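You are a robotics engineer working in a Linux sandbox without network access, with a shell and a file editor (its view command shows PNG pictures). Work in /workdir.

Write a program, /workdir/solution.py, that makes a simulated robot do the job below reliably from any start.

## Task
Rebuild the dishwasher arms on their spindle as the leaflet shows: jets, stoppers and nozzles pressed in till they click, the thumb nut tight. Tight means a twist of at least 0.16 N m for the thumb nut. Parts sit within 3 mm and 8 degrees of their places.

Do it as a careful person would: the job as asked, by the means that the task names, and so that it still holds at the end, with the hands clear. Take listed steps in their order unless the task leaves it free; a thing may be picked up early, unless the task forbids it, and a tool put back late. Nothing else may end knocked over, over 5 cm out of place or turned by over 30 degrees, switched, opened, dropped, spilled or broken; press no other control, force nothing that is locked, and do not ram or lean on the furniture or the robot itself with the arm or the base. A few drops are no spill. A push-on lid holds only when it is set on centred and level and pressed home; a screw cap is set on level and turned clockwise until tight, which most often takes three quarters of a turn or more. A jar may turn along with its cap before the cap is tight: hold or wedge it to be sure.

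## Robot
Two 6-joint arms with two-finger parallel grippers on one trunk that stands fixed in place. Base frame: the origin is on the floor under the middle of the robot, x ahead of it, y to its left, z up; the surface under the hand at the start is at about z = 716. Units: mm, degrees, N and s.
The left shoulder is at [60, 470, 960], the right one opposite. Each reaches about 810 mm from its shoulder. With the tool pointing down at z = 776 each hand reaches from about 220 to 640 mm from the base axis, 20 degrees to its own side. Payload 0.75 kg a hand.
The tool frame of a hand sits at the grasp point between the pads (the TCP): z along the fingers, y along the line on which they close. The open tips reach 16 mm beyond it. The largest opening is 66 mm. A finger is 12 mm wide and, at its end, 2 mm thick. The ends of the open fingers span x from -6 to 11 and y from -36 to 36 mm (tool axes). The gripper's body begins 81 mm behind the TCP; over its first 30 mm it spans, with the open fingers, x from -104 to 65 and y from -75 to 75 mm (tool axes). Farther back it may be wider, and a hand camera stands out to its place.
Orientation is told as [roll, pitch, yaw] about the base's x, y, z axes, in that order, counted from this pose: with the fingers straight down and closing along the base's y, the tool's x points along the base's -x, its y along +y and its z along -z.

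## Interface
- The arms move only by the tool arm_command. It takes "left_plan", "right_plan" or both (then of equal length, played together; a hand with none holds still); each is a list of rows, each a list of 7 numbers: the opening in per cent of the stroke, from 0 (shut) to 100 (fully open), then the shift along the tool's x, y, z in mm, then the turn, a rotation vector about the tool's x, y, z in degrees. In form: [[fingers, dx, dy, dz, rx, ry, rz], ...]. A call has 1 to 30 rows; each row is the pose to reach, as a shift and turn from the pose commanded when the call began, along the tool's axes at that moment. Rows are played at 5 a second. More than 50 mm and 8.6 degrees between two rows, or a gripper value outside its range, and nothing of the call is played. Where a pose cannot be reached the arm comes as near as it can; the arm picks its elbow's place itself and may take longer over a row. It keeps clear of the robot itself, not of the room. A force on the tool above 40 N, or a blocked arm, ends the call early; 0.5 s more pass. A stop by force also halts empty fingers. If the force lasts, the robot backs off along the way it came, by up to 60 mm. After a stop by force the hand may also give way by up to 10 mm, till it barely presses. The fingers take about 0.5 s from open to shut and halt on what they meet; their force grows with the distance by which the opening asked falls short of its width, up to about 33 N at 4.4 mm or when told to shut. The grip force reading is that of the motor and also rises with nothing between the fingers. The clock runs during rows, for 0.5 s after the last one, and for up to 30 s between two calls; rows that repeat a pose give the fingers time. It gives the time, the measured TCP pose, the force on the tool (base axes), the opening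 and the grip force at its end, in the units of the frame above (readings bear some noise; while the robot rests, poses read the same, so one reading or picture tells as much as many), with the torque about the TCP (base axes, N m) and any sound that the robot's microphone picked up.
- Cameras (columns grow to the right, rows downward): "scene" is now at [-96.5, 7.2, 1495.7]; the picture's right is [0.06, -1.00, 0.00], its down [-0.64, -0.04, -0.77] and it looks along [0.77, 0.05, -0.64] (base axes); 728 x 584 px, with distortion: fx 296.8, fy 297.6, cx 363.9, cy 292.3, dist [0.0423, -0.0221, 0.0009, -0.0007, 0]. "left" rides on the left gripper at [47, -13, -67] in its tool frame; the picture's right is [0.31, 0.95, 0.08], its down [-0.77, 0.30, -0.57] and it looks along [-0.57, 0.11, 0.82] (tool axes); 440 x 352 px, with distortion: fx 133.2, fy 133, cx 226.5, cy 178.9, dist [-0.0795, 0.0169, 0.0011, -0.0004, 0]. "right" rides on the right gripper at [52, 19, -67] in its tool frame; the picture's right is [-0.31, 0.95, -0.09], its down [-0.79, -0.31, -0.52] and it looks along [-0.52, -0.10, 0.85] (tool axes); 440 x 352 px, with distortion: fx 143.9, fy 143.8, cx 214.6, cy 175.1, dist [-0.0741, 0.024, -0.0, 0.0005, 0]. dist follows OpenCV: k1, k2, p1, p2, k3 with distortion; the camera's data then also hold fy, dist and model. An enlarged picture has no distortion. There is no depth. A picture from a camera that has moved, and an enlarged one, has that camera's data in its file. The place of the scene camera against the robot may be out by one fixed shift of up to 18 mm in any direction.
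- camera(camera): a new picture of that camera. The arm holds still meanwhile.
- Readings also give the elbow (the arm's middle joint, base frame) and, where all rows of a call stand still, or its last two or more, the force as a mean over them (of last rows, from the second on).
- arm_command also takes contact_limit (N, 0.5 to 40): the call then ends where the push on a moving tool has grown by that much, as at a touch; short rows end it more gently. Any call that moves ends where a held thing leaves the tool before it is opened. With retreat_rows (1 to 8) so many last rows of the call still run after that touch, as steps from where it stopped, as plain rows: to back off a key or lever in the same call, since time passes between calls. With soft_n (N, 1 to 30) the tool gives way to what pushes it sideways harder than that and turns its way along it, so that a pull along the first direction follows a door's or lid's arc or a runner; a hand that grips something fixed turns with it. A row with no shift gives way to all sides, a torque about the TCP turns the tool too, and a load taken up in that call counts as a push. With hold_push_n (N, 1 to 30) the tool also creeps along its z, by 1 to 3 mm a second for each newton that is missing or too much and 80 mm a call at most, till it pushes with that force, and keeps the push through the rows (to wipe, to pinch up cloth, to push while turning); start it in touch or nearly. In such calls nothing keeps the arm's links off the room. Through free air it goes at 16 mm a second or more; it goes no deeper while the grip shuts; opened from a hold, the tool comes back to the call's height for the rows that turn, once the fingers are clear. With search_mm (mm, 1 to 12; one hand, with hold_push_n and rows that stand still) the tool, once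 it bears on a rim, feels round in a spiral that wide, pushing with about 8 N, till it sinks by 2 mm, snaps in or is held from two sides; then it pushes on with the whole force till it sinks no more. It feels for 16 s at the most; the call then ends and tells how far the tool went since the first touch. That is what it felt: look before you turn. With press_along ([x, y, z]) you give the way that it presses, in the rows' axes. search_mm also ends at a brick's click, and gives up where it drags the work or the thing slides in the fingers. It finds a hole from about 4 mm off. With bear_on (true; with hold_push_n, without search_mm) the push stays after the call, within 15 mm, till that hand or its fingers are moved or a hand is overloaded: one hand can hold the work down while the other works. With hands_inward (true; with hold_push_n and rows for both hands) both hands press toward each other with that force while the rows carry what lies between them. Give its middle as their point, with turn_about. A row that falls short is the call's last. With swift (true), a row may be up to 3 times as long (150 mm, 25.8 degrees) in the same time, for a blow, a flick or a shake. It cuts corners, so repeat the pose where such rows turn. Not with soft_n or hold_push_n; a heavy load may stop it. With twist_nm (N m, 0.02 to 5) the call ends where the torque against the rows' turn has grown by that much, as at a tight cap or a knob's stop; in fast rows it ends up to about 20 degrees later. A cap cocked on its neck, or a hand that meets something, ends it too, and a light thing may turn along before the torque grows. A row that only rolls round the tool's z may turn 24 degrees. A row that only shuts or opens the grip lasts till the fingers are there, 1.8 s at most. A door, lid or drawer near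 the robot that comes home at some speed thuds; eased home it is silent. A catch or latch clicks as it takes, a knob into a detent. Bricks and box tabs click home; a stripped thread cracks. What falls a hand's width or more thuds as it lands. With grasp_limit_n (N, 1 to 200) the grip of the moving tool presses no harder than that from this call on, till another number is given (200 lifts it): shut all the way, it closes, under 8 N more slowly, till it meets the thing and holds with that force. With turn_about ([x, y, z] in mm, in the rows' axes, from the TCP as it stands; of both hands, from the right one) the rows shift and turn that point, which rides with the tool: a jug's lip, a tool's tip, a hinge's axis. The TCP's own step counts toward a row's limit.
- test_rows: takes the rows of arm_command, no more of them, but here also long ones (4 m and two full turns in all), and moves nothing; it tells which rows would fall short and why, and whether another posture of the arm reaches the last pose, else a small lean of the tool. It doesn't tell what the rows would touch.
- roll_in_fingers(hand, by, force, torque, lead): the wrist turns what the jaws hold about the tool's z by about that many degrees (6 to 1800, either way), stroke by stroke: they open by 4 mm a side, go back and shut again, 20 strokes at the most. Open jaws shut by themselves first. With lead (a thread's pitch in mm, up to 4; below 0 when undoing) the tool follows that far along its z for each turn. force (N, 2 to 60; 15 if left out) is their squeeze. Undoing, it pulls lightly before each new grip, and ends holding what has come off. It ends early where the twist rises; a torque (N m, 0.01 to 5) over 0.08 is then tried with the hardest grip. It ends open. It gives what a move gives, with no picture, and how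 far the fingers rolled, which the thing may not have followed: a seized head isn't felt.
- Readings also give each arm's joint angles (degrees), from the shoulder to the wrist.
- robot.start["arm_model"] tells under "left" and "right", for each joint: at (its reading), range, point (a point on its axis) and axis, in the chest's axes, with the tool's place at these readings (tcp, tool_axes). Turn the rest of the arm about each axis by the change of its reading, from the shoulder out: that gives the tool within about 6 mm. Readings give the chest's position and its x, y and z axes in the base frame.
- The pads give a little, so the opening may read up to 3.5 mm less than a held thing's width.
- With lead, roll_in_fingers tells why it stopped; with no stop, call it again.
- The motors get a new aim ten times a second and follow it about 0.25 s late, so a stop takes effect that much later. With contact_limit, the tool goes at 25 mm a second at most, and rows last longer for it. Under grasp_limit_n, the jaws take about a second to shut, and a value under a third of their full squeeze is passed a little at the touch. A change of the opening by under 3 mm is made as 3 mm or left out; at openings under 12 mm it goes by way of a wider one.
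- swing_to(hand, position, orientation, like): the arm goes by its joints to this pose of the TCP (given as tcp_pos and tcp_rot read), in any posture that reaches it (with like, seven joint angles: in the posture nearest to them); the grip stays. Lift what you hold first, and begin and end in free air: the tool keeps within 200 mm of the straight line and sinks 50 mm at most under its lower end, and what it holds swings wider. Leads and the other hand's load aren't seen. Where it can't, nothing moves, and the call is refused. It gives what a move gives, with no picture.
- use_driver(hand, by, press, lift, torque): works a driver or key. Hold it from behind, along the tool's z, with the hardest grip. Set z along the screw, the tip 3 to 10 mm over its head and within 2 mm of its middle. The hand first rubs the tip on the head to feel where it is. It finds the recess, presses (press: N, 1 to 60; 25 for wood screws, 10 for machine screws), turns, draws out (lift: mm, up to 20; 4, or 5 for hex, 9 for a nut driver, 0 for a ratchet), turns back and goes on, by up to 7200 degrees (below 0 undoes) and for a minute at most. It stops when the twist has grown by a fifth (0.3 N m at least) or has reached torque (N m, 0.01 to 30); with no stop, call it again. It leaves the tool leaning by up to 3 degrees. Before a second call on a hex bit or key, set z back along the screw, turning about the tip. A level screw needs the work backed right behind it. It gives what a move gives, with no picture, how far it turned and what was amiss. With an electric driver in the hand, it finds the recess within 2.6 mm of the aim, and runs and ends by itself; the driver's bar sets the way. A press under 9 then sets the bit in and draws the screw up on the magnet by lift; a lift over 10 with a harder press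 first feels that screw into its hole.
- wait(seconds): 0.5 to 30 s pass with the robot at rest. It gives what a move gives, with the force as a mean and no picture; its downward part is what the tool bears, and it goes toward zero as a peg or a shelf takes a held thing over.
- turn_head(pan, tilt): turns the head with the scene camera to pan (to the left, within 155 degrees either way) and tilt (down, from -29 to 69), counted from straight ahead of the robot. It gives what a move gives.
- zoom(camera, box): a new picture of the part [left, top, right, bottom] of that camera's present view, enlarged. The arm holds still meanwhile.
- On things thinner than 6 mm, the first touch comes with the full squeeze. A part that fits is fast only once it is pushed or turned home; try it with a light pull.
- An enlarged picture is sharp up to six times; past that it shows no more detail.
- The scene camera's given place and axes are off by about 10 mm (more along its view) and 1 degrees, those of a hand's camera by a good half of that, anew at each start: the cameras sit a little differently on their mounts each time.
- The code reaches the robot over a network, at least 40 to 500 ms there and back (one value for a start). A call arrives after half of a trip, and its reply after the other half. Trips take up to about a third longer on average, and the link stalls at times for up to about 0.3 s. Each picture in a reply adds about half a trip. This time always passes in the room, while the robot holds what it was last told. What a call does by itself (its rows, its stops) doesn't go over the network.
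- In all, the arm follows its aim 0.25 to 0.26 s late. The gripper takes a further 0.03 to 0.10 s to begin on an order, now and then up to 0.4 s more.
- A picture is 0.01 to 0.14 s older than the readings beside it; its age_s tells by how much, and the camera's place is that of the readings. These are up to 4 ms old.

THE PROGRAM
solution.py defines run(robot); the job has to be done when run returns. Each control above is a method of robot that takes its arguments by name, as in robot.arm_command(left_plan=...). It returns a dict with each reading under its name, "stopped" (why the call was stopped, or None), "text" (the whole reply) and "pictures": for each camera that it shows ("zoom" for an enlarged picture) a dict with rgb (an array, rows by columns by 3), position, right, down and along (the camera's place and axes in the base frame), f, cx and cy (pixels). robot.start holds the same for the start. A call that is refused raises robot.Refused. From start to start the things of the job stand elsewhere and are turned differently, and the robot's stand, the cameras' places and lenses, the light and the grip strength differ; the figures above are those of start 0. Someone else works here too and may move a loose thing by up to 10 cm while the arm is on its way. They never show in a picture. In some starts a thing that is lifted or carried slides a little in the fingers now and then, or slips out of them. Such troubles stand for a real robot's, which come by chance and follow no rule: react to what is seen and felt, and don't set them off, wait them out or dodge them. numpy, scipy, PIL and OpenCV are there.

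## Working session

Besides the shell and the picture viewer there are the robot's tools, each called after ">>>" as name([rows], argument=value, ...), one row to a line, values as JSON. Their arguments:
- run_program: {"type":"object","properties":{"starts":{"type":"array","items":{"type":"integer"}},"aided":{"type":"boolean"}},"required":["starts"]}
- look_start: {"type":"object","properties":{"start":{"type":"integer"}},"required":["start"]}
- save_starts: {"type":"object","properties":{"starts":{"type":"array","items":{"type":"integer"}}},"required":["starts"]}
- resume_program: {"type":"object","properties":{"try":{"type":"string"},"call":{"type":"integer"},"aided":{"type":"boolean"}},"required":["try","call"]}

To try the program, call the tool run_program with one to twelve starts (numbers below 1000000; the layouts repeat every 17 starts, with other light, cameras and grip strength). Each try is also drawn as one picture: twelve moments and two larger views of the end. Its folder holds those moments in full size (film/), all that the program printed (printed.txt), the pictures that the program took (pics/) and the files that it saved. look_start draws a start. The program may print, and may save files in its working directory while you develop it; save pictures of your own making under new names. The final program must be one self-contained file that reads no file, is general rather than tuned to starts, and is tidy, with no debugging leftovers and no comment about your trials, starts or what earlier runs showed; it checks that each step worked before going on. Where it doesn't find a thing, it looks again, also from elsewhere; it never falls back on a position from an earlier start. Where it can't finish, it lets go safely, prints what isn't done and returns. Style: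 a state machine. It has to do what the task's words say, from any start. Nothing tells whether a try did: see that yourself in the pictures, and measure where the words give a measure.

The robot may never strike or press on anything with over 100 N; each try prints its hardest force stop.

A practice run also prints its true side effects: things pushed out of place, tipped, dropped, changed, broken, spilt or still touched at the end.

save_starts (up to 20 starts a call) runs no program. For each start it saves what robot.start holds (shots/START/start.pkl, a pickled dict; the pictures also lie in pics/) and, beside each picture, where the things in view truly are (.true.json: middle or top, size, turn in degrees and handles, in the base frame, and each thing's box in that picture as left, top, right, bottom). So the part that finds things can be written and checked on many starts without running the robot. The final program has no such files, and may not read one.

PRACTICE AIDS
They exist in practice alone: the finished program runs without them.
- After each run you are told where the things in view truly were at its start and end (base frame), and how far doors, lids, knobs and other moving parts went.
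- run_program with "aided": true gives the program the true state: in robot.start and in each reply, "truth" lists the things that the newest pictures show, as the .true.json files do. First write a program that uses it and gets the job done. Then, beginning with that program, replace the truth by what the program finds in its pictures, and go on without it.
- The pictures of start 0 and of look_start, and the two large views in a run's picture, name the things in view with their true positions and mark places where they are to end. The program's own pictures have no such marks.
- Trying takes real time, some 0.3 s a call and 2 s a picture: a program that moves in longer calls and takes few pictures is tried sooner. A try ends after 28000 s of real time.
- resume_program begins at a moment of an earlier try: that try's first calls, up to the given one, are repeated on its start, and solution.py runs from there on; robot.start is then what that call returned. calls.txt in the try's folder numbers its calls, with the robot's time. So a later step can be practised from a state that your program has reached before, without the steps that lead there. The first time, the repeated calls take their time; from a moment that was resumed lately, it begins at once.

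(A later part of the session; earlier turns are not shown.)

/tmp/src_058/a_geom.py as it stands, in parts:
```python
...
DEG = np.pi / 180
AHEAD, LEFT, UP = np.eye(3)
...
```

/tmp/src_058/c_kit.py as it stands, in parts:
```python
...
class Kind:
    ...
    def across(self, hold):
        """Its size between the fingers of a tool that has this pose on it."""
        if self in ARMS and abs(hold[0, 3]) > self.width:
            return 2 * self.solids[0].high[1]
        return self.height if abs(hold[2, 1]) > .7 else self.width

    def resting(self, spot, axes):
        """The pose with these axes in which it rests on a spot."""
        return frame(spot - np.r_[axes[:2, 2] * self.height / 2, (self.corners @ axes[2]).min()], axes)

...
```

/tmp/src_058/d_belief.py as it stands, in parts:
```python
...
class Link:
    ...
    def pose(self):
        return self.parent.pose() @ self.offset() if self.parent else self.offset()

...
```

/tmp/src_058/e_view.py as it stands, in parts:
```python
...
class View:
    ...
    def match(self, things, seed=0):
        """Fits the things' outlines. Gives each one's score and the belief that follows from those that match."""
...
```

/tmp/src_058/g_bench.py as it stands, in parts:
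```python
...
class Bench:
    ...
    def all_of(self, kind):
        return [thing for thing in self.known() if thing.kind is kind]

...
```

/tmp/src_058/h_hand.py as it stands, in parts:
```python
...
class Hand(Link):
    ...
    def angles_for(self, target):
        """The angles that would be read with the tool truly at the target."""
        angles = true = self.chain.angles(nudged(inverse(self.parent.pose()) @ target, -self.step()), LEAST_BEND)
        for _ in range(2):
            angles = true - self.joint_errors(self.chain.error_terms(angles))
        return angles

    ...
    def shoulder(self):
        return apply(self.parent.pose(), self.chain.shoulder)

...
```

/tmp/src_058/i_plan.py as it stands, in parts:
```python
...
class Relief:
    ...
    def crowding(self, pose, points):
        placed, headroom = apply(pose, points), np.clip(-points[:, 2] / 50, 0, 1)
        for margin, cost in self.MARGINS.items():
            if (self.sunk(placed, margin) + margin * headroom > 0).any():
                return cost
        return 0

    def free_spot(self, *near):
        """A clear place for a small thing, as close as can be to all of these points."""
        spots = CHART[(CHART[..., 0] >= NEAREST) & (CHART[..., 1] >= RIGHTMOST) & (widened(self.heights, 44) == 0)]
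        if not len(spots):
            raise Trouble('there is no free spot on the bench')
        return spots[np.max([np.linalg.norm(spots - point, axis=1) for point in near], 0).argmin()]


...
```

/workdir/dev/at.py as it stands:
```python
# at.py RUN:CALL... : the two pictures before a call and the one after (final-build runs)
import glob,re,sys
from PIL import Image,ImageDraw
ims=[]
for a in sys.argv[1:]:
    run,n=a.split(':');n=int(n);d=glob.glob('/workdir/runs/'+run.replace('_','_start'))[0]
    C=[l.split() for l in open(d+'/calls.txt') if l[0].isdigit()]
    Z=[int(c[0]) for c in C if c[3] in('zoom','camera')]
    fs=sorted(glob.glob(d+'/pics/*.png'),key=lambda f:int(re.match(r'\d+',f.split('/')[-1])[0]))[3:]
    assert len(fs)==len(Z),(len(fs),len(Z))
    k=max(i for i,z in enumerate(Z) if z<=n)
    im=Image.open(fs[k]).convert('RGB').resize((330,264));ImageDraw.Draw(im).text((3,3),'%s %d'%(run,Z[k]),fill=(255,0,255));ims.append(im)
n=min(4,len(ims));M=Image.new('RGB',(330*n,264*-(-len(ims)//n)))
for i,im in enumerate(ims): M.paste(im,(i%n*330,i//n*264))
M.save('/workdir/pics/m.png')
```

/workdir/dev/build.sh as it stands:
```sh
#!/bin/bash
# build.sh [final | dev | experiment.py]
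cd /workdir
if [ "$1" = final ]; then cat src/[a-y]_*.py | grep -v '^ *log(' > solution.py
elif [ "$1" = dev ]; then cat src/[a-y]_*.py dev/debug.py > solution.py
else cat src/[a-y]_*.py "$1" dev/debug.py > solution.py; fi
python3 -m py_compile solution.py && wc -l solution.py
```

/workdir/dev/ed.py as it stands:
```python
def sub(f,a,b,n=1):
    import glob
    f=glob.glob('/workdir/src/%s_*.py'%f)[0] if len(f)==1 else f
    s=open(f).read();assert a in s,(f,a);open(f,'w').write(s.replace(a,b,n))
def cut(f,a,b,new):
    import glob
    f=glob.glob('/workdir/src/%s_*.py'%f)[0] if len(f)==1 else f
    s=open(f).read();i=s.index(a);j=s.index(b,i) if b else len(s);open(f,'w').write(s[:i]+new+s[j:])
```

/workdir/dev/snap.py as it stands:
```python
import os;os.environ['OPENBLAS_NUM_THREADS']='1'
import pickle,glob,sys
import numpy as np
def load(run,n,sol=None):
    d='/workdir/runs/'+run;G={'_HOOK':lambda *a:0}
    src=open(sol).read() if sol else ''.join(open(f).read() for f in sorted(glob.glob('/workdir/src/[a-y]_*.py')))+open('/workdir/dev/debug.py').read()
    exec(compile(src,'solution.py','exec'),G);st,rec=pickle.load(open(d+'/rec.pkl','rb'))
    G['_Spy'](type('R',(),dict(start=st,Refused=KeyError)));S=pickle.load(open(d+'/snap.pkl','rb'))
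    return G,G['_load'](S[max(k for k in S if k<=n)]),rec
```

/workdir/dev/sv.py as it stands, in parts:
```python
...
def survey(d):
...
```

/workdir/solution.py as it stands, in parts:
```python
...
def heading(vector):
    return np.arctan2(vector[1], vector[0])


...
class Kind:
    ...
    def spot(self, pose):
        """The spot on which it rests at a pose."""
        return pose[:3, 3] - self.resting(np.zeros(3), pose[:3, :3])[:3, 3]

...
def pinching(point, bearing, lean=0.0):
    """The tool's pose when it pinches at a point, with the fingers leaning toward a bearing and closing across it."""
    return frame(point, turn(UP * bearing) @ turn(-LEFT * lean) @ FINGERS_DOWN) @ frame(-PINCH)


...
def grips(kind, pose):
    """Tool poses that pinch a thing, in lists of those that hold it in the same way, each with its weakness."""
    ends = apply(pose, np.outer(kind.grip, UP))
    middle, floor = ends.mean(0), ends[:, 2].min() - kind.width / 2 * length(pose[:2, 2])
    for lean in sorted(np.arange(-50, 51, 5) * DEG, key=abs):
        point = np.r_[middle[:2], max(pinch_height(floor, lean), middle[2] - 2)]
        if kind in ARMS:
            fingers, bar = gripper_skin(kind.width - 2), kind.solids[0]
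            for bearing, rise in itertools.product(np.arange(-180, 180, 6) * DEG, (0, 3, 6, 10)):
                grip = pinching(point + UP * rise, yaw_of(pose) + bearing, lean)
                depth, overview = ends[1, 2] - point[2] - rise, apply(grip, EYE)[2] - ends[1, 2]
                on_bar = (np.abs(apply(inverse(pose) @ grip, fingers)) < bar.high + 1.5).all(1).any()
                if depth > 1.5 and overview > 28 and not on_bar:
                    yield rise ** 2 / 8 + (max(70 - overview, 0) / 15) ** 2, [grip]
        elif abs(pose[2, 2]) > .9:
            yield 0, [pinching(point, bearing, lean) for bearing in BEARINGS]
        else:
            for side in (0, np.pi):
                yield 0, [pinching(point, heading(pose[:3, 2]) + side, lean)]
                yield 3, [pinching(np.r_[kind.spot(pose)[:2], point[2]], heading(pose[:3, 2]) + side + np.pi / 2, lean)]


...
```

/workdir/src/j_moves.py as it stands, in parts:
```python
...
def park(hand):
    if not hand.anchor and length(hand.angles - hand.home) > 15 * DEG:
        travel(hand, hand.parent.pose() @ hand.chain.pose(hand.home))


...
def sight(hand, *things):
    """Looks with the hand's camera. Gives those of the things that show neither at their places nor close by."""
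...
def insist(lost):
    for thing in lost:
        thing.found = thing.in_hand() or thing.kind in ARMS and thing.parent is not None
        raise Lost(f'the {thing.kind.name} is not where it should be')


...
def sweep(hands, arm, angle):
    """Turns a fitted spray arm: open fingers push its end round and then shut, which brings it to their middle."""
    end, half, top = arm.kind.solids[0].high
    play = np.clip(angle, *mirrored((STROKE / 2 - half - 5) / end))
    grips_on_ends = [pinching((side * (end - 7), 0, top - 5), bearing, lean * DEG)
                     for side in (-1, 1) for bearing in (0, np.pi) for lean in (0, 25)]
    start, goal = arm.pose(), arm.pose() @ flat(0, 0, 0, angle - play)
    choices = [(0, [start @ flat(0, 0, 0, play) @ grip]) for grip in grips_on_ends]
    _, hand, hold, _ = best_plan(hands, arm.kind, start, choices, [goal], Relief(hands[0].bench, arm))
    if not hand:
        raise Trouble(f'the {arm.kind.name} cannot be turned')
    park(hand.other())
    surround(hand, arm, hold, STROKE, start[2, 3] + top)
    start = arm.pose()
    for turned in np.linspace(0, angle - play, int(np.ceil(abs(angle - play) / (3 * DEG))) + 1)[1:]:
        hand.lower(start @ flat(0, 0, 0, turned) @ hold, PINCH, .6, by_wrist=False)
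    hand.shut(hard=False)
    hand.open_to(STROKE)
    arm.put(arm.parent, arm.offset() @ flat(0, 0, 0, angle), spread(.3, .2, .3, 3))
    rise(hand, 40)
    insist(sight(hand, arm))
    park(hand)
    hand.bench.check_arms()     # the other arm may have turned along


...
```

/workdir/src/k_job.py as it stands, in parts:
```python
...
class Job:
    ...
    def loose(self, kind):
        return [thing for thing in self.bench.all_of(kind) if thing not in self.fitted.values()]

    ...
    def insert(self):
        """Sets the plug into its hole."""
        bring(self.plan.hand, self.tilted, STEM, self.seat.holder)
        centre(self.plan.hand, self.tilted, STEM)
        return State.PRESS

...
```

>>> run_program(starts=[512217,140015,7,105], aided=true)

```text
start 512217: the program ran to its end; ended at 2711 s after 1959 calls; force stops 0; side effects: none; picture: runs/060_start512217/film.png
truly, at the start (base frame, mm): thrust washer middle [584.0, 70.0, 722.0], turned -121.0 degrees; wash arm middle [558.0, -155.0, 732.0], turned -99.0 degrees; spacer bush middle [546.0, -498.0, 727.0], turned -104.0 degrees; rinse arm middle [616.0, -195.0, 729.0], turned -101.0 degrees; wash jet middle [476.0, -460.0, 736.0], turned 2.0 degrees; wash jet middle [508.0, -429.0, 736.0], turned -130.0 degrees; wash jet middle [384.0, 132.0, 736.0], turned -61.0 degrees; wash jet middle [476.0, -397.0, 736.0], turned -72.0 degrees; wash jet middle [413.0, -396.0, 736.0], turned -67.0 degrees; wash jet middle [418.0, 79.0, 736.0], turned -62.0 degrees; clean-out stopper middle [330.0, 100.0, 736.0], turned -150.0 degrees; clean-out stopper middle [341.0, 143.0, 736.0], turned -82.0 degrees; rinse nozzle middle [444.0, -365.0, 736.0], turned 8.0 degrees; rinse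 nozzle middle [428.0, 122.0, 736.0], turned 123.0 degrees; rinse nozzle middle [374.0, 89.0, 736.0], turned 118.0 degrees; rinse nozzle middle [445.0, -428.0, 736.0], turned 102.0 degrees
truly, at the end (base frame, mm): thrust washer middle [467.0, -168.0, 757.0], turned 146.0 degrees; wash arm middle [467.0, -169.0, 773.0], turned -93.0 degrees; spacer bush middle [467.0, -169.0, 794.0], turned -58.0 degrees; rinse arm middle [468.0, -169.0, 812.0], turned -94.0 degrees; wash jet middle [460.0, -303.0, 781.0], turned 23.0 degrees; wash jet middle [462.0, -263.0, 781.0], turned -79.0 degrees; wash jet middle [475.0, -34.0, 781.0], turned -111.0 degrees; wash jet middle [464.0, -224.0, 781.0], turned -18.0 degrees; wash jet middle [471.0, -114.0, 781.0], turned -12.0 degrees; wash jet middle [473.0, -74.0, 781.0], turned -81.0 degrees; clean-out stopper middle [458.0, -342.0, 781.0], turned 170.0 degrees; clean-out stopper middle [477.0, 5.0, 781.0], turned -130.0 degrees; rinse nozzle middle [463.0, -243.0, 819.0], turned 10.0 degrees; rinse nozzle middle [477.0, -29.0, 819.0], turned 74.0 degrees; rinse nozzle middle [473.0, -94.0, 819.0], turned 97.0 degrees; rinse nozzle middle [459.0, -308.0, 819.0], turned 135.0 degrees
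The spray arms are rebuilt.

start 140015: the program ran to its end; ended at 1976 s after 1893 calls; force stops 0; side effects: none; picture: runs/060_start140015/film.png
truly, at the start (base frame, mm): thrust washer middle [454.0, 146.0, 721.0], turned -95.0 degrees; wash arm middle [485.0, -97.0, 731.0], turned -98.0 degrees; spacer bush middle [498.0, 132.0, 726.0], turned -100.0 degrees; rinse arm middle [564.0, -71.0, 728.0], turned -87.0 degrees; wash jet middle [391.0, -395.0, 736.0], turned 18.0 degrees; wash jet middle [329.0, -386.0, 735.0], turned -37.0 degrees; wash jet middle [365.0, -360.0, 735.0], turned 51.0 degrees; wash jet middle [253.0, 200.0, 735.0], turned -162.0 degrees; wash jet middle [343.0, 201.0, 735.0], turned -170.0 degrees; wash jet middle [344.0, 157.0, 735.0], turned 165.0 degrees; clean-out stopper middle [401.0, -333.0, 735.0], turned -142.0 degrees; clean-out stopper middle [427.0, -368.0, 735.0], turned -79.0 degrees; rinse nozzle middle [299.0, 157.0, 735.0], turned -39.0 degrees; rinse nozzle middle [298.0, 201.0, 735.0], turned -145.0 degrees; rinse nozzle middle [355.0, -422.0, 735.0], turned -76.0 degrees; rinse nozzle middle [254.0, 156.0, 735.0], turned 106.0 degrees
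truly, at the end (base frame, mm): thrust washer middle [408.0, -97.0, 756.0], turned -170.0 degrees; wash arm middle [409.0, -97.0, 772.0], turned 92.0 degrees; spacer bush middle [408.0, -97.0, 793.0], turned -126.0 degrees; rinse arm middle [408.0, -97.0, 811.0], turned -88.0 degrees; wash jet middle [411.0, -152.0, 780.0], turned -155.0 degrees; wash jet middle [414.0, -232.0, 780.0], turned 8.0 degrees; wash jet middle [412.0, -192.0, 780.0], turned -152.0 degrees; wash jet middle [403.0, 38.0, 780.0], turned -70.0 degrees; wash jet middle [405.0, -2.0, 780.0], turned 172.0 degrees; wash jet middle [406.0, -42.0, 780.0], turned -171.0 degrees; clean-out stopper middle [415.0, -271.0, 780.0], turned -26.0 degrees; clean-out stopper middle [402.0, 77.0, 780.0], turned -2.0 degrees; rinse nozzle middle [406.0, -22.0, 818.0], turned -7.0 degrees; rinse nozzle middle [404.0, 43.0, 819.0], turned -157.0 degrees; rinse nozzle middle [412.0, -237.0, 819.0], turned -45.0 degrees; rinse nozzle middle [410.0, -172.0, 819.0], turned -12.0 degrees
The spray arms are rebuilt.

start 7: the program ran to its end; ended at 1943 s after 1962 calls; force stops 0; side effects: none; picture: runs/060_start7/film.png
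truly, at the start (base frame, mm): thrust washer middle [584.0, 70.0, 722.0], turned -121.0 degrees; wash arm middle [558.0, -155.0, 732.0], turned -99.0 degrees; spacer bush middle [546.0, -498.0, 727.0], turned -104.0 degrees; rinse arm middle [616.0, -195.0, 729.0], turned -101.0 degrees; wash jet middle [476.0, -460.0, 736.0], turned 2.0 degrees; wash jet middle [507.0, -429.0, 736.0], turned -130.0 degrees; wash jet middle [385.0, 132.0, 736.0], turned -61.0 degrees; wash jet middle [476.0, -397.0, 736.0], turned -72.0 degrees; wash jet middle [413.0, -396.0, 736.0], turned -67.0 degrees; wash jet middle [418.0, 79.0, 736.0], turned -62.0 degrees; clean-out stopper middle [330.0, 100.0, 736.0], turned -150.0 degrees; clean-out stopper middle [341.0, 142.0, 736.0], turned -82.0 degrees; rinse nozzle middle [444.0, -365.0, 736.0], turned 8.0 degrees; rinse nozzle middle [428.0, 121.0, 736.0], turned 123.0 degrees; rinse nozzle middle [374.0, 89.0, 736.0], turned 118.0 degrees; rinse nozzle middle [445.0, -428.0, 736.0], turned 102.0 degrees
truly, at the end (base frame, mm): thrust washer middle [467.0, -169.0, 757.0], turned 144.0 degrees; wash arm middle [467.0, -169.0, 773.0], turned -93.0 degrees; spacer bush middle [467.0, -169.0, 794.0], turned 165.0 degrees; rinse arm middle [468.0, -169.0, 812.0], turned -94.0 degrees; wash jet middle [461.0, -304.0, 781.0], turned 24.0 degrees; wash jet middle [463.0, -264.0, 781.0], turned -77.0 degrees; wash jet middle [473.0, -34.0, 781.0], turned -113.0 degrees; wash jet middle [464.0, -224.0, 781.0], turned -30.0 degrees; wash jet middle [469.0, -114.0, 781.0], turned -23.0 degrees; wash jet middle [471.0, -74.0, 781.0], turned -86.0 degrees; clean-out stopper middle [459.0, -343.0, 781.0], turned 163.0 degrees; clean-out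 stopper middle [475.0, 5.0, 781.0], turned -128.0 degrees; rinse nozzle middle [463.0, -244.0, 819.0], turned 10.0 degrees; rinse nozzle middle [477.0, -29.0, 819.0], turned 56.0 degrees; rinse nozzle middle [473.0, -94.0, 820.0], turned 108.0 degrees; rinse nozzle middle [459.0, -309.0, 819.0], turned 124.0 degrees
The spray arms are rebuilt.

start 105: the program ran to its end; ended at 2081 s after 1850 calls; force stops 0; side effects: none; picture: runs/060_start105/film.png
truly, at the start (base frame, mm): thrust washer middle [454.0, 146.0, 721.0], turned -95.0 degrees; wash arm middle [485.0, -97.0, 731.0], turned -98.0 degrees; spacer bush middle [498.0, 132.0, 726.0], turned -100.0 degrees; rinse arm middle [564.0, -71.0, 728.0], turned -87.0 degrees; wash jet middle [391.0, -395.0, 736.0], turned 18.0 degrees; wash jet middle [329.0, -387.0, 735.0], turned -37.0 degrees; wash jet middle [365.0, -360.0, 735.0], turned 51.0 degrees; wash jet middle [253.0, 200.0, 735.0], turned -162.0 degrees; wash jet middle [343.0, 201.0, 735.0], turned -170.0 degrees; wash jet middle [344.0, 157.0, 735.0], turned 165.0 degrees; clean-out stopper middle [401.0, -333.0, 735.0], turned -142.0 degrees; clean-out stopper middle [427.0, -369.0, 735.0], turned -79.0 degrees; rinse nozzle middle [299.0, 156.0, 735.0], turned -39.0 degrees; rinse nozzle middle [298.0, 200.0, 735.0], turned -145.0 degrees; rinse nozzle middle [355.0, -422.0, 735.0], turned -76.0 degrees; rinse nozzle middle [254.0, 156.0, 735.0], turned 106.0 degrees
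truly, at the end (base frame, mm): thrust washer middle [408.0, -97.0, 756.0], turned -77.0 degrees; wash arm middle [408.0, -98.0, 772.0], turned 93.0 degrees; spacer bush middle [408.0, -97.0, 793.0], turned -148.0 degrees; rinse arm middle [408.0, -97.0, 811.0], turned -88.0 degrees; wash jet middle [411.0, -153.0, 780.0], turned -153.0 degrees; wash jet middle [414.0, -233.0, 780.0], turned 9.0 degrees; wash jet middle [412.0, -193.0, 780.0], turned -161.0 degrees; wash jet middle [404.0, -3.0, 780.0], turned -63.0 degrees; wash jet middle [402.0, 37.0, 780.0], turned -169.0 degrees; wash jet middle [406.0, -43.0, 780.0], turned -174.0 degrees; clean-out stopper middle [416.0, -272.0, 780.0], turned -39.0 degrees; clean-out stopper middle [400.0, 76.0, 780.0], turned 17.0 degrees; rinse nozzle middle [406.0, -22.0, 819.0], turned -7.0 degrees; rinse nozzle middle [404.0, 43.0, 818.0], turned -154.0 degrees; rinse nozzle middle [412.0, -237.0, 819.0], turned -42.0 degrees; rinse nozzle middle [410.0, -172.0, 818.0], turned -13.0 degrees
The spray arms are rebuilt.
```

```bash
cd /workdir; P='TROUBLE\|Error\|uncover\|skew\|RES near [a-z]* [0-9][0-9]\? \|RES near [a-z]* [0-9] \|REFUSED' L=1500 W=110 dev/ov 060_start512217 060_start7 060_start140015 060_start105
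```

```text
060_start512217: 282 near jet 78 0.2|344 near jet 37 1.2|344 STATE uncover 454.6 real 488|344 uncover {'wash arm': (array([227. 21.]) 37)}|372 near jet 99 0.0|425 skew wash arm -27.5|453 near jet 48 0.3|505 near jet 78 0.0|704 near jet 97 0.8|781 near jet 86 3.3|993 T fingers did not get round the rack|1205 near nozzle 69 0.0|1267 near nozzle 10 3.0|1267 STATE uncover 1711.2 real 1843|1267 uncover {'wash arm': (array([197. -24.]) 10) 'rinse arm': (array([198. 13.]) 43)}|1295 near nozzle 64 0.0|1357 skew wash arm 24.7|1382 T wash arm lost|1577 skew rinse arm -10.9|

060_start7: 276 near jet 79 0.2|346 near jet 39 1.2|346 STATE uncover 319.7 real 377|346 uncover {'wash arm': (array([228. 21.]) 39)}|374 near jet 98 0.0|453 skew wash arm -26.8|481 near jet 51 0.2|522 near jet 75 0.1|822 near jet 94 3.4|1073 T spacer bush lost|1210 near nozzle 70 0.0|1271 near nozzle 15 1.1|1271 STATE uncover 1222.5 real 1443|1271 uncover {'wash arm': (array([197. -30.]) 15) 'rinse arm': (array([199. -11.]) 44)}|1299 near nozzle 81 0.0|1354 skew wash arm 25.5|1379 T wash arm lost|1584 skew rinse arm -6.0|

060_start140015: 82 T thrust washer lost|587 near jet 67 3.5|676 near jet 75 4.1|933 near stopper 71 2.4|1300 near nozzle 55 0.2|1361 near nozzle 97 3.4|1470 T nozzle does not enter its hole|1511 skew wash arm 9.9|1536 skew rinse arm -7.7|1558 skew rinse arm -1.3|

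060_start105: 561 near jet 69 2.7|653 near jet 83 3.8|850 near stopper 80 2.0|1202 T nozzle does not enter its hole|1291 near nozzle 93 0.0|1489 skew rinse arm -3.6|1510 skew wash arm 1.3|
```

```bash
cd /workdir; python3 dev/at.py 059_23801:388 059_23801:1260 059_250006:1395 059_250006:1410 059_250006:1421 059_333307:161 059_333307:980 059_480103:939 059_480103:1385 059_640007:168 059_640007:1427 059_77709:1121 059_777776:343 059_777776:914 059_777776:994 059_777776:1578
```

```text
(no output)
```

View /workdir/pics/m.png

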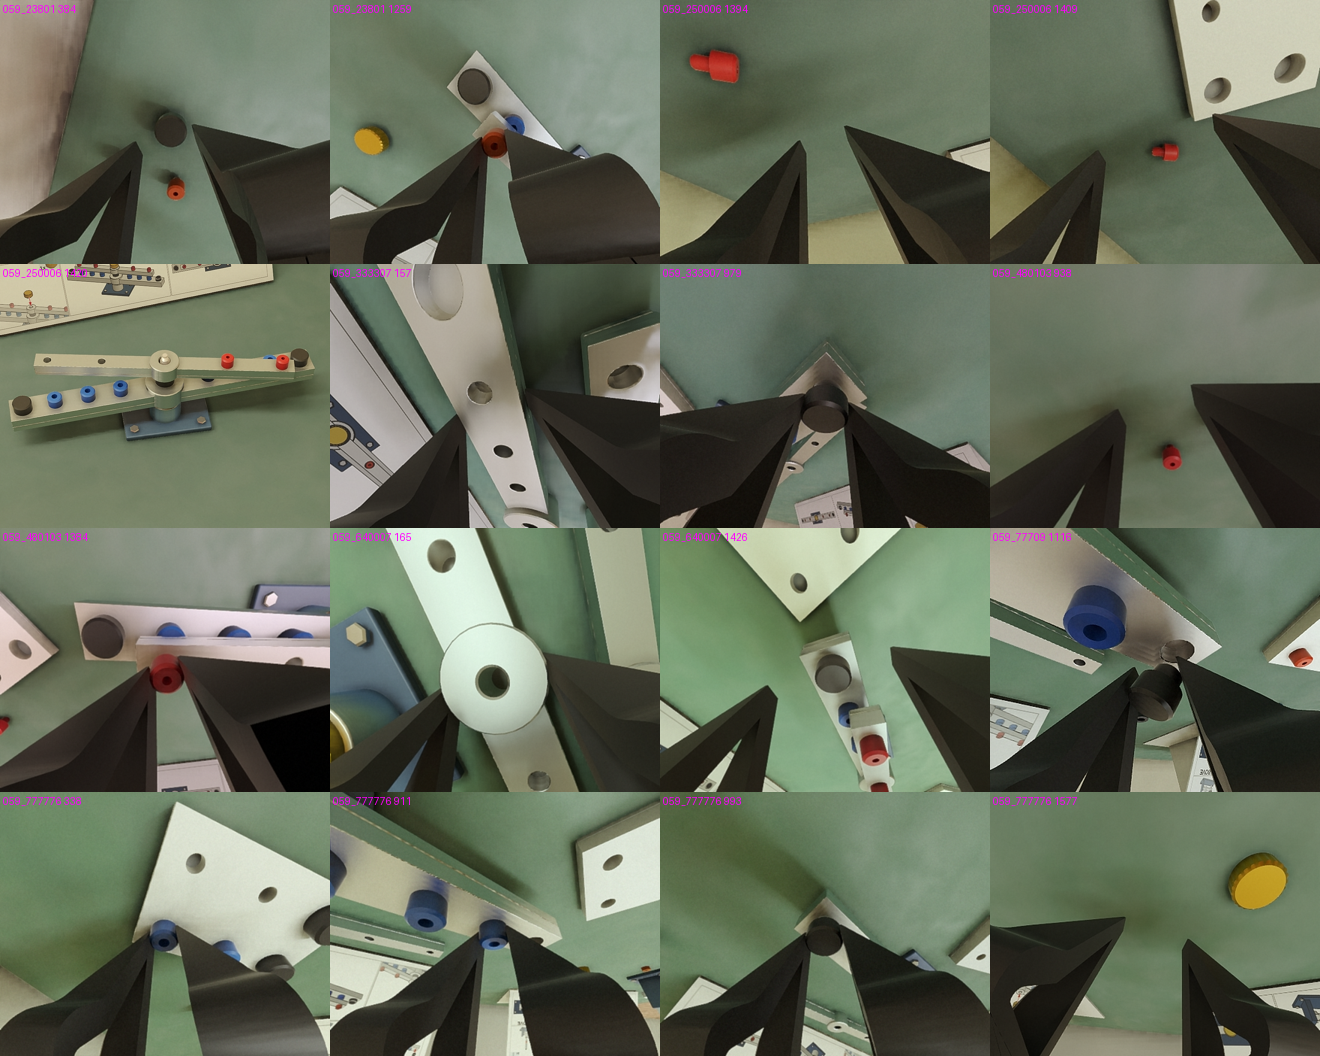

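```bash
cd /workdir; dev/lg 060_start7 1354 1392 'grep -v arm_\|swin' | cut -c1-170 | head -50; cd dev; python3 at.py 060_7:1363 060_7:1367 060_7:1379 060_7:1391 060_512217:1366 060_512217:1370 060_512217:1382 060_512217:1394
```

```text
[1354] see spin:97 wash:90 rins:80 rack:100 jet:98 jet:100 stop:100 nozz:97 nozz:99 cam [0. 0.4 -0.5 -0.2 0. 0.]
[1354] STATE choose 1297.7 real 1558
[1354] STATE align 1297.7 real 1559
[1354] RES skew wash arm 25.5
[1355] r 18 [100 15 -123 25] -> [544.8 -348.2 849.8] F [4 1 6] w 65.6 
[1357] r 2 [100 -5 2 13] -> [541.2 -345.7 835.9] F [5 0 6] w 65.6 
[1358] see spin:88 wash:90 rins:84 rack:100 jet:100 jet:94 jet:87 stop:100 nozz:100 nozz:100 cam [0.9 0.6 1.8 -0.4 -0. 0.1]
[1358] stage 42 [3. -0.9 3.]
[1359] r 2 [100 -4 7 16] -> [533.3 -343.5 820.0] F [5 1 5] w 65.6 
[1360] see spin:86 wash:86 rins:89 rack:100 jet:100 jet:99 jet:90 stop:100 nozz:99 cam [0.1 -0.2 0.3 -0.1 -0.1 -0.]
[1360] stage 28 [0.7 -1. 1.]
[1361] r 2 [100 -3 3 11] -> [529.4 -341.6 809.0] F [5 1 5] w 65.6 
[1362] see spin:97 wash:84 rins:82 rack:100 jet:100 jet:99 jet:93 stop:100 nozz:95 cam [0.1 -0. 0.1 -0. -0.1 -0.]
[1362] stage 17 [0.1 -0.8 1.1]
[1363] r 1 [100 -2 2 8] -> [527.0 -340.2 800.4] F [5 1 4] w 65.6 
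[1364] see wash:83 rins:75 rack:100 jet:99 jet:91 stop:100 nozz:87 cam [0.3 -0.3 0.2 -0.2 -0.1 0.1]
[1364] stage 9 [0.2 -0.5 0.8]
[1365] r 1 [100 -1 1 6] -> [525.8 -339.6 794.3] F [4 1 7] w 65.6 
[1366] see wash:83 rins:72 rack:100 jet:97 jet:85 stop:100 nozz:80 cam [0. 0.2 0.1 0. -0. -0.1]
[1366] stage 3 [0.2 -0.3 0.5]
[1367] r 1 [100 0 1 8] -> [524.5 -339.5 786.5] F [4 2 6] w 65.6 
[1367] final [-0.2 -0.3 0.]
[1368] r 1 [100 0 8 0] -> [513.7 -341.8 777.3] F [12 2 0] w 65.6 
[1369] r 1 [100 0 6 -6] -> [504.0 -344.4 771.5] F [19 4 -8] w 65.6 
[1370] r 2 [100 0 5 -9] -> [499.2 -345.7 781.4] F [14 3 -9] w 65.6 
[1371] r 1 [100 0 8 -2] -> [491.1 -347.3 783.6] F [18 4 -7] w 65.6 
[1372] r 1 [100 0 8 0] -> [483.6 -347.9 784.5] F [15 4 -8] w 65.6 
[1373] r 1 [100 0 8 0] -> [476.1 -349.1 785.3] F [18 4 -7] w 65.6 
[1374] r 1 [100 0 9 0] -> [467.3 -349.6 786.3] F [17 4 -8] w 65.6 
[1375] r 1 [100 -1 9 0] -> [458.5 -348.4 786.5] F [16 4 -7] w 65.6 
[1376] r 2 [0 0 0 0] {'grasp_limit_n': 6.0} -> [457.6 -348.4 786.3] F [5 0 -3] w 34.3 
[1377] r 2 [100 0 0 0] -> [457.1 -348.6 786.3] F [5 2 -9] w 66.0 
[1378] r 3 [100 -1 0 -42] -> [455.9 -348.9 825.0] F [-2 -1 -10] w 66.0 
[1379] see spin:32 wash:50 rins:6 rack:100 jet:40 jet:83 jet:73 stop:100 nozz:0 cam [-0.2 -0.4 -1.3 0. 0.2 -0.2]
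[1379] see wash:50 jet:40 jet:83 jet:73 stop:100 cam [-0. -0. -0. 0. -0. -0.]
[1379] RES lost wash arm 0.51
[1379] TROUBLE the wash arm is not where it should be
[1379] STATE recover 1321.6 real 1601
[1380] wait r {'seconds': 0.5} -> [456.0 -348.9 825.4] F [-1 0 -10] w 66.0 
[1381] wait r {'seconds': 0.5} -> [456.0 -348.9 825.4] F [-3 0 -10] w 66.0 
[1381] STATE free_hands 1324.2 real 1603
[1382] r 18 [100 117 134 -190] -> [321.7 -461.7 1028.8] F [8 -1 7] w 66.0 
[1383] STATE search 1329.2 real 1605
[1389] see wash:52 rins:4 rack:100 jet:47 jet:7 jet:20 stop:68 nozz:0 nozz:0 cam [0. 0. -0. 0. -0. -0.]
[1389] see spin:70 wash:78 rins:21 rack:100 rack:100 spac:68 jet:97 jet:93 jet:78 jet:69 stop:100 cam [-0. -0. 0.1 -0. 0. 0.]
[1389] see rack:100 nozz:91 nozz:92 cam [-0. 0. -0. -0. -0. -0.]
[1389] see spin:56 wash:61 rins:24 rack:100 spac:58 jet:41 jet:9 jet:22 stop:70 nozz:0 nozz:0 cam [0. -0. 0. -0. 0. 0.]
[1389] see spin:68 wash:74 rins:26 rack:100 spac:57 jet:98 jet:97 jet:40 stop:100 nozz:0 cam [-0. -0. 0. -0. 0. 0.]
[1389] see rack:100 thum:100 cam [0. -0. 0. 0. 0. 0.]
[1390] see spin:71 wash:71 rins:20 spac:63 jet:100 jet:45 jet:13 jet:20 stop:71 stop:100 nozz:0 nozz:0 cam [-0. 0. 0. -0. 0. 0.]
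```

View /workdir/pics/m.png

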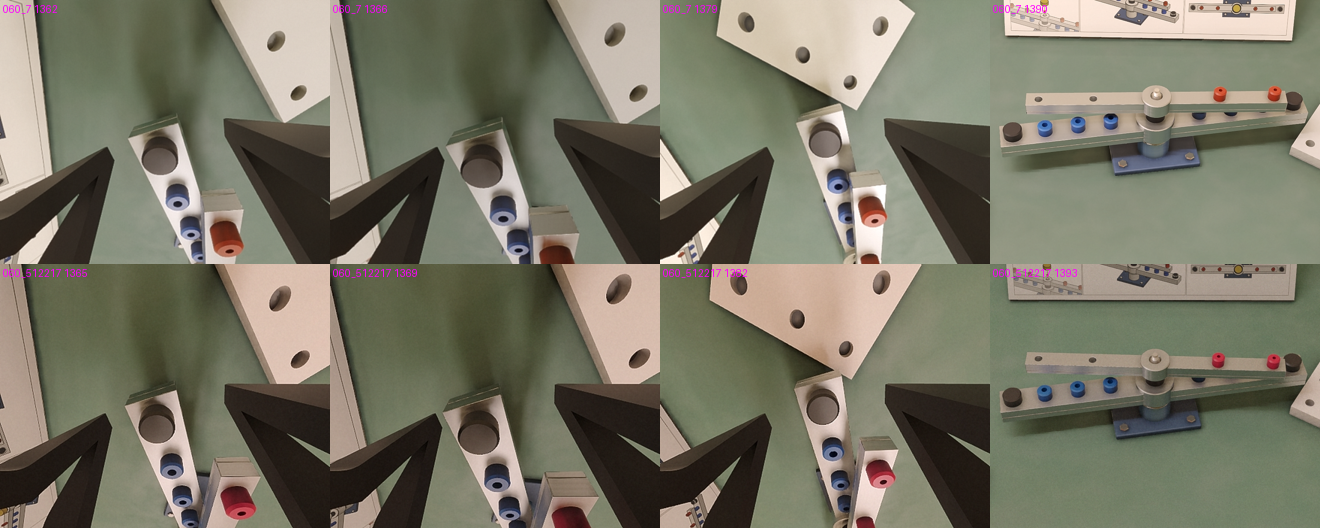

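```bash
cd /workdir/dev; cat > /tmp/e4.py <<'EOF'
from ed import *
sub('j', """    insist(sight(hand, arm))
    park(hand)
""", """    sight(hand, arm)
    park(hand)
""")
EOF
PYTHONPATH=. python3 /tmp/e4.py; cd /workdir; sed -n 1388,1500p runs/059_start250006/calls.txt | awk '{printf "%s:%s ", $1,substr($4,1,2)}'; python3 dev/at.py 059_250006:1394 059_250006:1400 059_250006:1409 059_250006:1414 059_250006:1428 059_250006:1432 059_250006:1462 059_250006:1466 059_250006:1472 059_250006:1480 059_250006:1490 059_250006:1500; cat dev/stray.py
```

```text
1388:zo 1389:ar 1390:sw 1391:ar 1392:zo 1393:ar 1394:zo 1395:wa 1396:wa 1397:ar 1398:sw 1399:zo 1400:zo 1401:zo 1402:zo 1403:zo 1404:zo 1405:zo 1406:zo 1407:ar 1408:sw 1409:zo 1410:wa 1411:wa 1412:ar 1413:sw 1414:zo 1415:zo 1416:zo 1417:zo 1418:zo 1419:zo 1420:zo 1421:wa 1422:wa 1423:zo 1424:zo 1425:zo 1426:zo 1427:zo 1428:zo 1429:zo 1430:ar 1431:sw 1432:zo 1433:ar 1434:sw 1435:zo 1436:ar 1437:sw 1438:zo 1439:ar 1440:sw 1441:zo 1442:ar 1443:sw 1444:ar 1445:sw 1446:zo 1447:ar 1448:sw 1449:zo 1450:ar 1451:sw 1452:zo 1453:ar 1454:sw 1455:zo 1456:ar 1457:sw 1458:ar 1459:ar 1460:sw 1461:ar 1462:zo 1463:ar 1464:zo 1465:ar 1466:zo 1467:ar 1468:zo 1469:ar 1470:zo 1471:ar 1472:ar 1473:ar 1474:ar 1475:zo 1476:ar 1477:ar 1478:ar 1479:sw 1480:ar 1481:zo 1482:ar 1483:zo 1484:ar 1485:zo 1486:ar 1487:zo 1488:ar 1489:zo 1490:ar 1491:ar 1492:ar 1493:ar 1494:ar 1495:zo 1496:ar 1497:sw 1498:ar 1499:zo 1500:ar # stray.py RUN...: when small parts first show tilted while not in a hand
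import pickle,sys,re,numpy as np
for run in sys.argv[1:]:
    st,rec=pickle.load(open('/workdir/runs/%s/rec.pkl'%run,'rb'));seen=[]
    S=[(int(m[1]),m[2]) for m in re.finditer(r'\[(\d+)\] STATE (\w+)',open('/workdir/runs/%s/log.txt'%run).read())]
    for i,(n,k,r) in enumerate(rec):
        if isinstance(r,str):continue
        for t in r.get('truth',[]):
            if t['tilt']>25 and not any(a==t['name'] and np.linalg.norm(np.subtract(c,t['centre']))<15 for a,c in seen):
                seen.append((t['name'],t['centre']));print(run,i+1,[s for j,s in S if j<=i][-1],t['name'],t['centre'],t['tilt'])
```

View /workdir/pics/m.png

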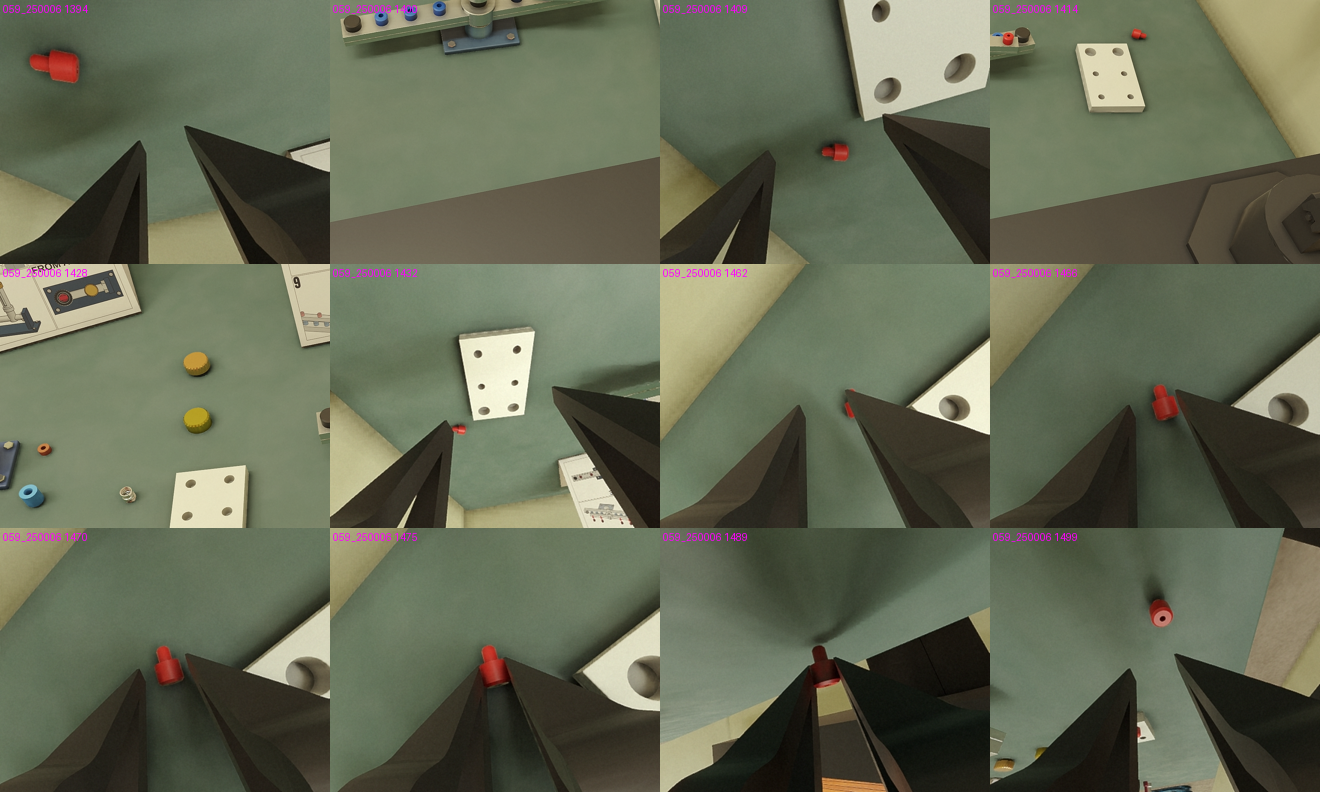

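```bash
cd /workdir/dev; cat > mc.py <<'EOF'
# mc.py: how often a toppled plug near where plugs are stood aside has no plan
from snap import *
from multiprocessing import Pool
def one(a):
    run,n=a;G,job,rec=load(run,n);b=job.bench;DEG=G['DEG'];UP=G['UP'];out=[]
    for t in [t for t in job.loose(G['NOZZLE']) if not t.parent][:1]:
        rel=G['Relief'](b,t);p0=t.pose()[:3,3].copy();r=np.random.default_rng(1);spot=rel.free_spot(*(h.shoulder() for h in job.hands));bad=[];k=0;far=0
        while k<16:
            p=p0*(1,1,0)+G['turn'](UP*r.uniform(0,7))[:,0]*r.uniform(40,110);yaw=r.uniform(-180,180)
            if G['widened'](rel.heights,20)[G['cells'](p)]>0:continue
            k+=1;pose=t.kind.resting(p,G['turn'](UP*yaw*DEG)@G['turn'](G['LEFT']*90*DEG))
            pl=G['righting'](job.hands,t.kind,pose,spot,rel);far+=100<pl.cost<np.inf
            if not pl.hand:bad.append((int(p[0]),int(p[1]),int(yaw)))
        out.append('%s at %s moved only %d none %s'%(run,p0[:2].round(),far,bad))
    return out
with Pool(2) as p:
    for o in p.imap(one,[(r,1150) for r in sys.argv[1:]]):print(*o)
EOF
time python3 mc.py 060_start105 060_start7 058_start110 058_start111 058_start112 058_start113 058_start114 058_start115 058_start116 058_start124 058_start125 054_start38
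```

```text
060_start105 at [ 517. -519.] moved only 16 none []
060_start7 at [339. 338.] moved only 11 none []
058_start110 at [341. 339.] moved only 7 none []
058_start111 at [ 529. -540.] moved only 13 none [(583, -602, 150)]
058_start112 at [ 521. -521.] moved only 10 none []

058_start114 at [ 521. -538.] moved only 11 none []

058_start116 at [ 520. -520.] moved only 10 none []
058_start124 at [341. 340.] moved only 10 none []
058_start125 at [ 524. -526.] moved only 11 none []
054_start38 at [ 523. -524.] moved only 14 none []
real	3m32.627s
user	6m55.473s
sys	0m0.519s
```

```bash
cd /workdir/dev; cat > /tmp/t_250.py <<'EOF'
import sys;sys.path.insert(0,'/workdir/dev')
from sv import *
import pickle,warnings;warnings.simplefilter('ignore')
np.set_printoptions(suppress=True,precision=1,linewidth=200)
d='/workdir/runs/059_start250006'
G,b,V,L=survey(d)
C=[l.split() for l in open(d+'/calls.txt') if l[0].isdigit()];Z=[int(c[0]) for c in C if c[3] in('zoom','camera')]
fs=dict(zip(Z,sorted(glob.glob(d+'/pics/*.png'),key=lambda f:int(re.match(r'\d+',f.split('/')[-1])[0]))[3:]))
it=iter(range(1414,1421))
def zoom(**k):
    f=fs[next(it)];p=json.load(open(f[:-3]+'json'));p['rgb']=np.array(Image.open(f).convert('RGB'));return {'pictures':{'zoom':p}}
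b.robot.zoom=zoom;b.robot.start=pickle.load(open('/workdir/runs/060_start7/rec.pkl','rb'))[0]
b.survey();hands=[G['Hand'](b,n) for n in('right','left')]
t=min(b.all_of(G['NOZZLE']),key=lambda t:t.pose()[1,3]);print(t.pose()[:3,2:].T,[r.pose()[:2,3] for r in b.all_of(G['RACK'])])
rel=G['Relief'](b,t);K=t.kind;DEG=G['DEG']
for w,(g,) in G['grips'](K,t.pose()):
    pts=G['gripper_skin'](K.across(G['inverse'](t.pose())@g)+11)
    if G['lean_of'](g)<21*DEG:print(w,round(G['lean_of'](g)/DEG),(hands[0].angles_for(g)/DEG).round(),rel.crowding(g,pts),round(G['strain'](hands[0],g,pts,rel),1),end=' | ')
pl=G['righting'](hands,K,t.pose(),rel.free_spot(*(h.shoulder() for h in hands)),rel);print(pl.cost)
Image.fromarray(np.clip(rel.heights*2,0,255).astype(np.uint8).T[::-1,::-1]).save('/workdir/pics/m.png')
EOF
python3 /tmp/t_250.py
```

```text
[[   0.6    0.8   -0. ]
 [ 492.5 -534.6    7.4]] [array([432.7, 191.6]), array([ 437.3, -441.5])]
0 0 [ -8. -41.  88.   0.  42. -58.] inf inf | 3 0 [  -8.  -42.   90.    0.   41. -149.] inf inf | 0 0 [ -8. -41.  89.   0.  42. 121.] inf inf | 3 0 [ -9. -41.  89.   0.  42.  31.] inf inf | 0 5 [ -6. -39.  86.  -6.  47. -52.] inf inf | 3 5 [  -7.  -43.   94.   -5.   35. -144.] inf inf | 0 5 [-10. -42.  91.   7.  38. 114.] inf inf | 3 5 [-10. -39.  85.   3.  49.  27.] inf inf | 0 5 [-10. -42.  91.   7.  39. -66.] inf inf | 3 5 [ -10.  -40.   86.    3.   48. -153.] inf inf | 0 5 [ -6. -40.  86.  -6.  46. 127.] inf inf | 3 5 [ -8. -43.  93.  -4.  36.  35.] inf inf | 0 10 [ -4. -38.  83. -10.  51. -47.] inf inf | 3 10 [  -6.  -45.   98.  -11.   29. -137.] inf inf | 0 10 [-13. -43.  94.  16.  36. 105.] inf inf | 3 10 [-11. -37.  80.   6.  55.  25.] inf inf | 0 10 [-12. -43.  93.  15.  36. -75.] inf inf | 3 10 [ -11.  -37.   81.    6.   55. -155.] inf inf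 | 0 10 [ -4. -38.  83. -10.  51. 132.] inf inf | 3 10 [ -6. -45.  97. -11.  30.  42.] inf inf | 0 15 [ -2. -36.  79. -14.  56. -44.] inf inf | 3 15 [  -4.  -46.  102.  -22.   23. -126.] inf inf | 0 15 [-15. -43.  96.  25.  34.  94.] inf inf | 3 15 [-12. -34.  75.   8.  62.  23.] inf inf | 0 15 [-14. -43.  95.  25.  34. -85.] inf inf | 3 15 [ -12.  -35.   77.    8.   62. -157.] inf inf | 0 15 [ -2. -36.  80. -14.  56. 136.] inf inf | 3 15 [ -5. -46. 101. -21.  24.  53.] inf inf | 0 20 [ -0. -34.  76. -17.  62. -41.] inf inf | 3 20 [  -3.  -47.  105.  -38.   19. -108.] inf inf | 0 20 [-17. -43.  97.  35.  33.  83.] inf inf | 3 20 [-13. -31.  70.   9.  69.  22.] inf inf | 0 20 [-16. -43.  97.  35.  33. -96.] inf inf | 3 20 [ -13.  -32.   72.   10.   68. -158.] inf inf | 0 20 [ -1. -34.  77. -18.  61. 139.] inf inf | 3 20 [ -3. -46. 104. -37.  20.  70.] inf inf | inf
```

View /workdir/pics/m.png

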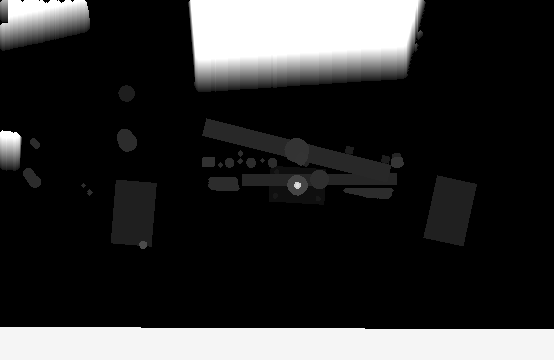

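```bash
cd /workdir/dev; cat > /tmp/e5.py <<'EOF'
from ed import *
sub('i', """            for side in (0, np.pi):
                yield 0, [pinching(point, heading(pose[:3, 2]) + side, lean)]
                yield 3, [pinching(np.r_[kind.spot(pose)[:2], point[2]], heading(pose[:3, 2]) + side + np.pi / 2, lean)]
""", """            for bearing, rise in itertools.product(heading(pose[:3, 2]) + np.array([0, np.pi]), (0, 2)):
                yield 2 * rise, [pinching(point + UP * rise, bearing, lean)]
                yield 2 * rise + 3, [pinching(np.r_[kind.spot(pose)[:2], point[2] + rise], bearing + np.pi / 2, lean)]
""")
EOF
PYTHONPATH=. python3 /tmp/e5.py; python3 /tmp/t_250.py | tail -c 200; cd /workdir; dev/build.sh final; python3 dev/lint.py; cp -r src /tmp/src_061; cp solution.py /tmp/solution_061.py
python3 - <<'EOF'
S=[200,3409,18211,61007,90212,171718,296001,405060,555123,618034,707107,866025]
print([(s,s%17) for s in S])
EOF
```

```text
20 [ -1. -34.  77. -18.  61. 139.] inf inf | 3 20 [ -3. -46. 104. -37.  20.  70.] inf inf | 4 20 [ -1. -34.  77. -18.  61. 139.] 3 9.4 | 7 20 [ -3. -47. 104. -36.  20.  69.] 0 2.5 | 24.11589697842694
2328 solution.py
unused in outline {'eye', 'spacing'}
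unused in hides {'eye', 'grow'}
unused in outline {'eye'}
unused in outline {'eye'}
unused in outline {'spacing'}
unread attrs set()
undefined set()
[(200, 13), (3409, 9), (18211, 4), (61007, 11), (90212, 10), (171718, 1), (296001, 14), (405060, 1), (555123, 5), (618034, 16), (707107, 9), (866025, 11)]
```

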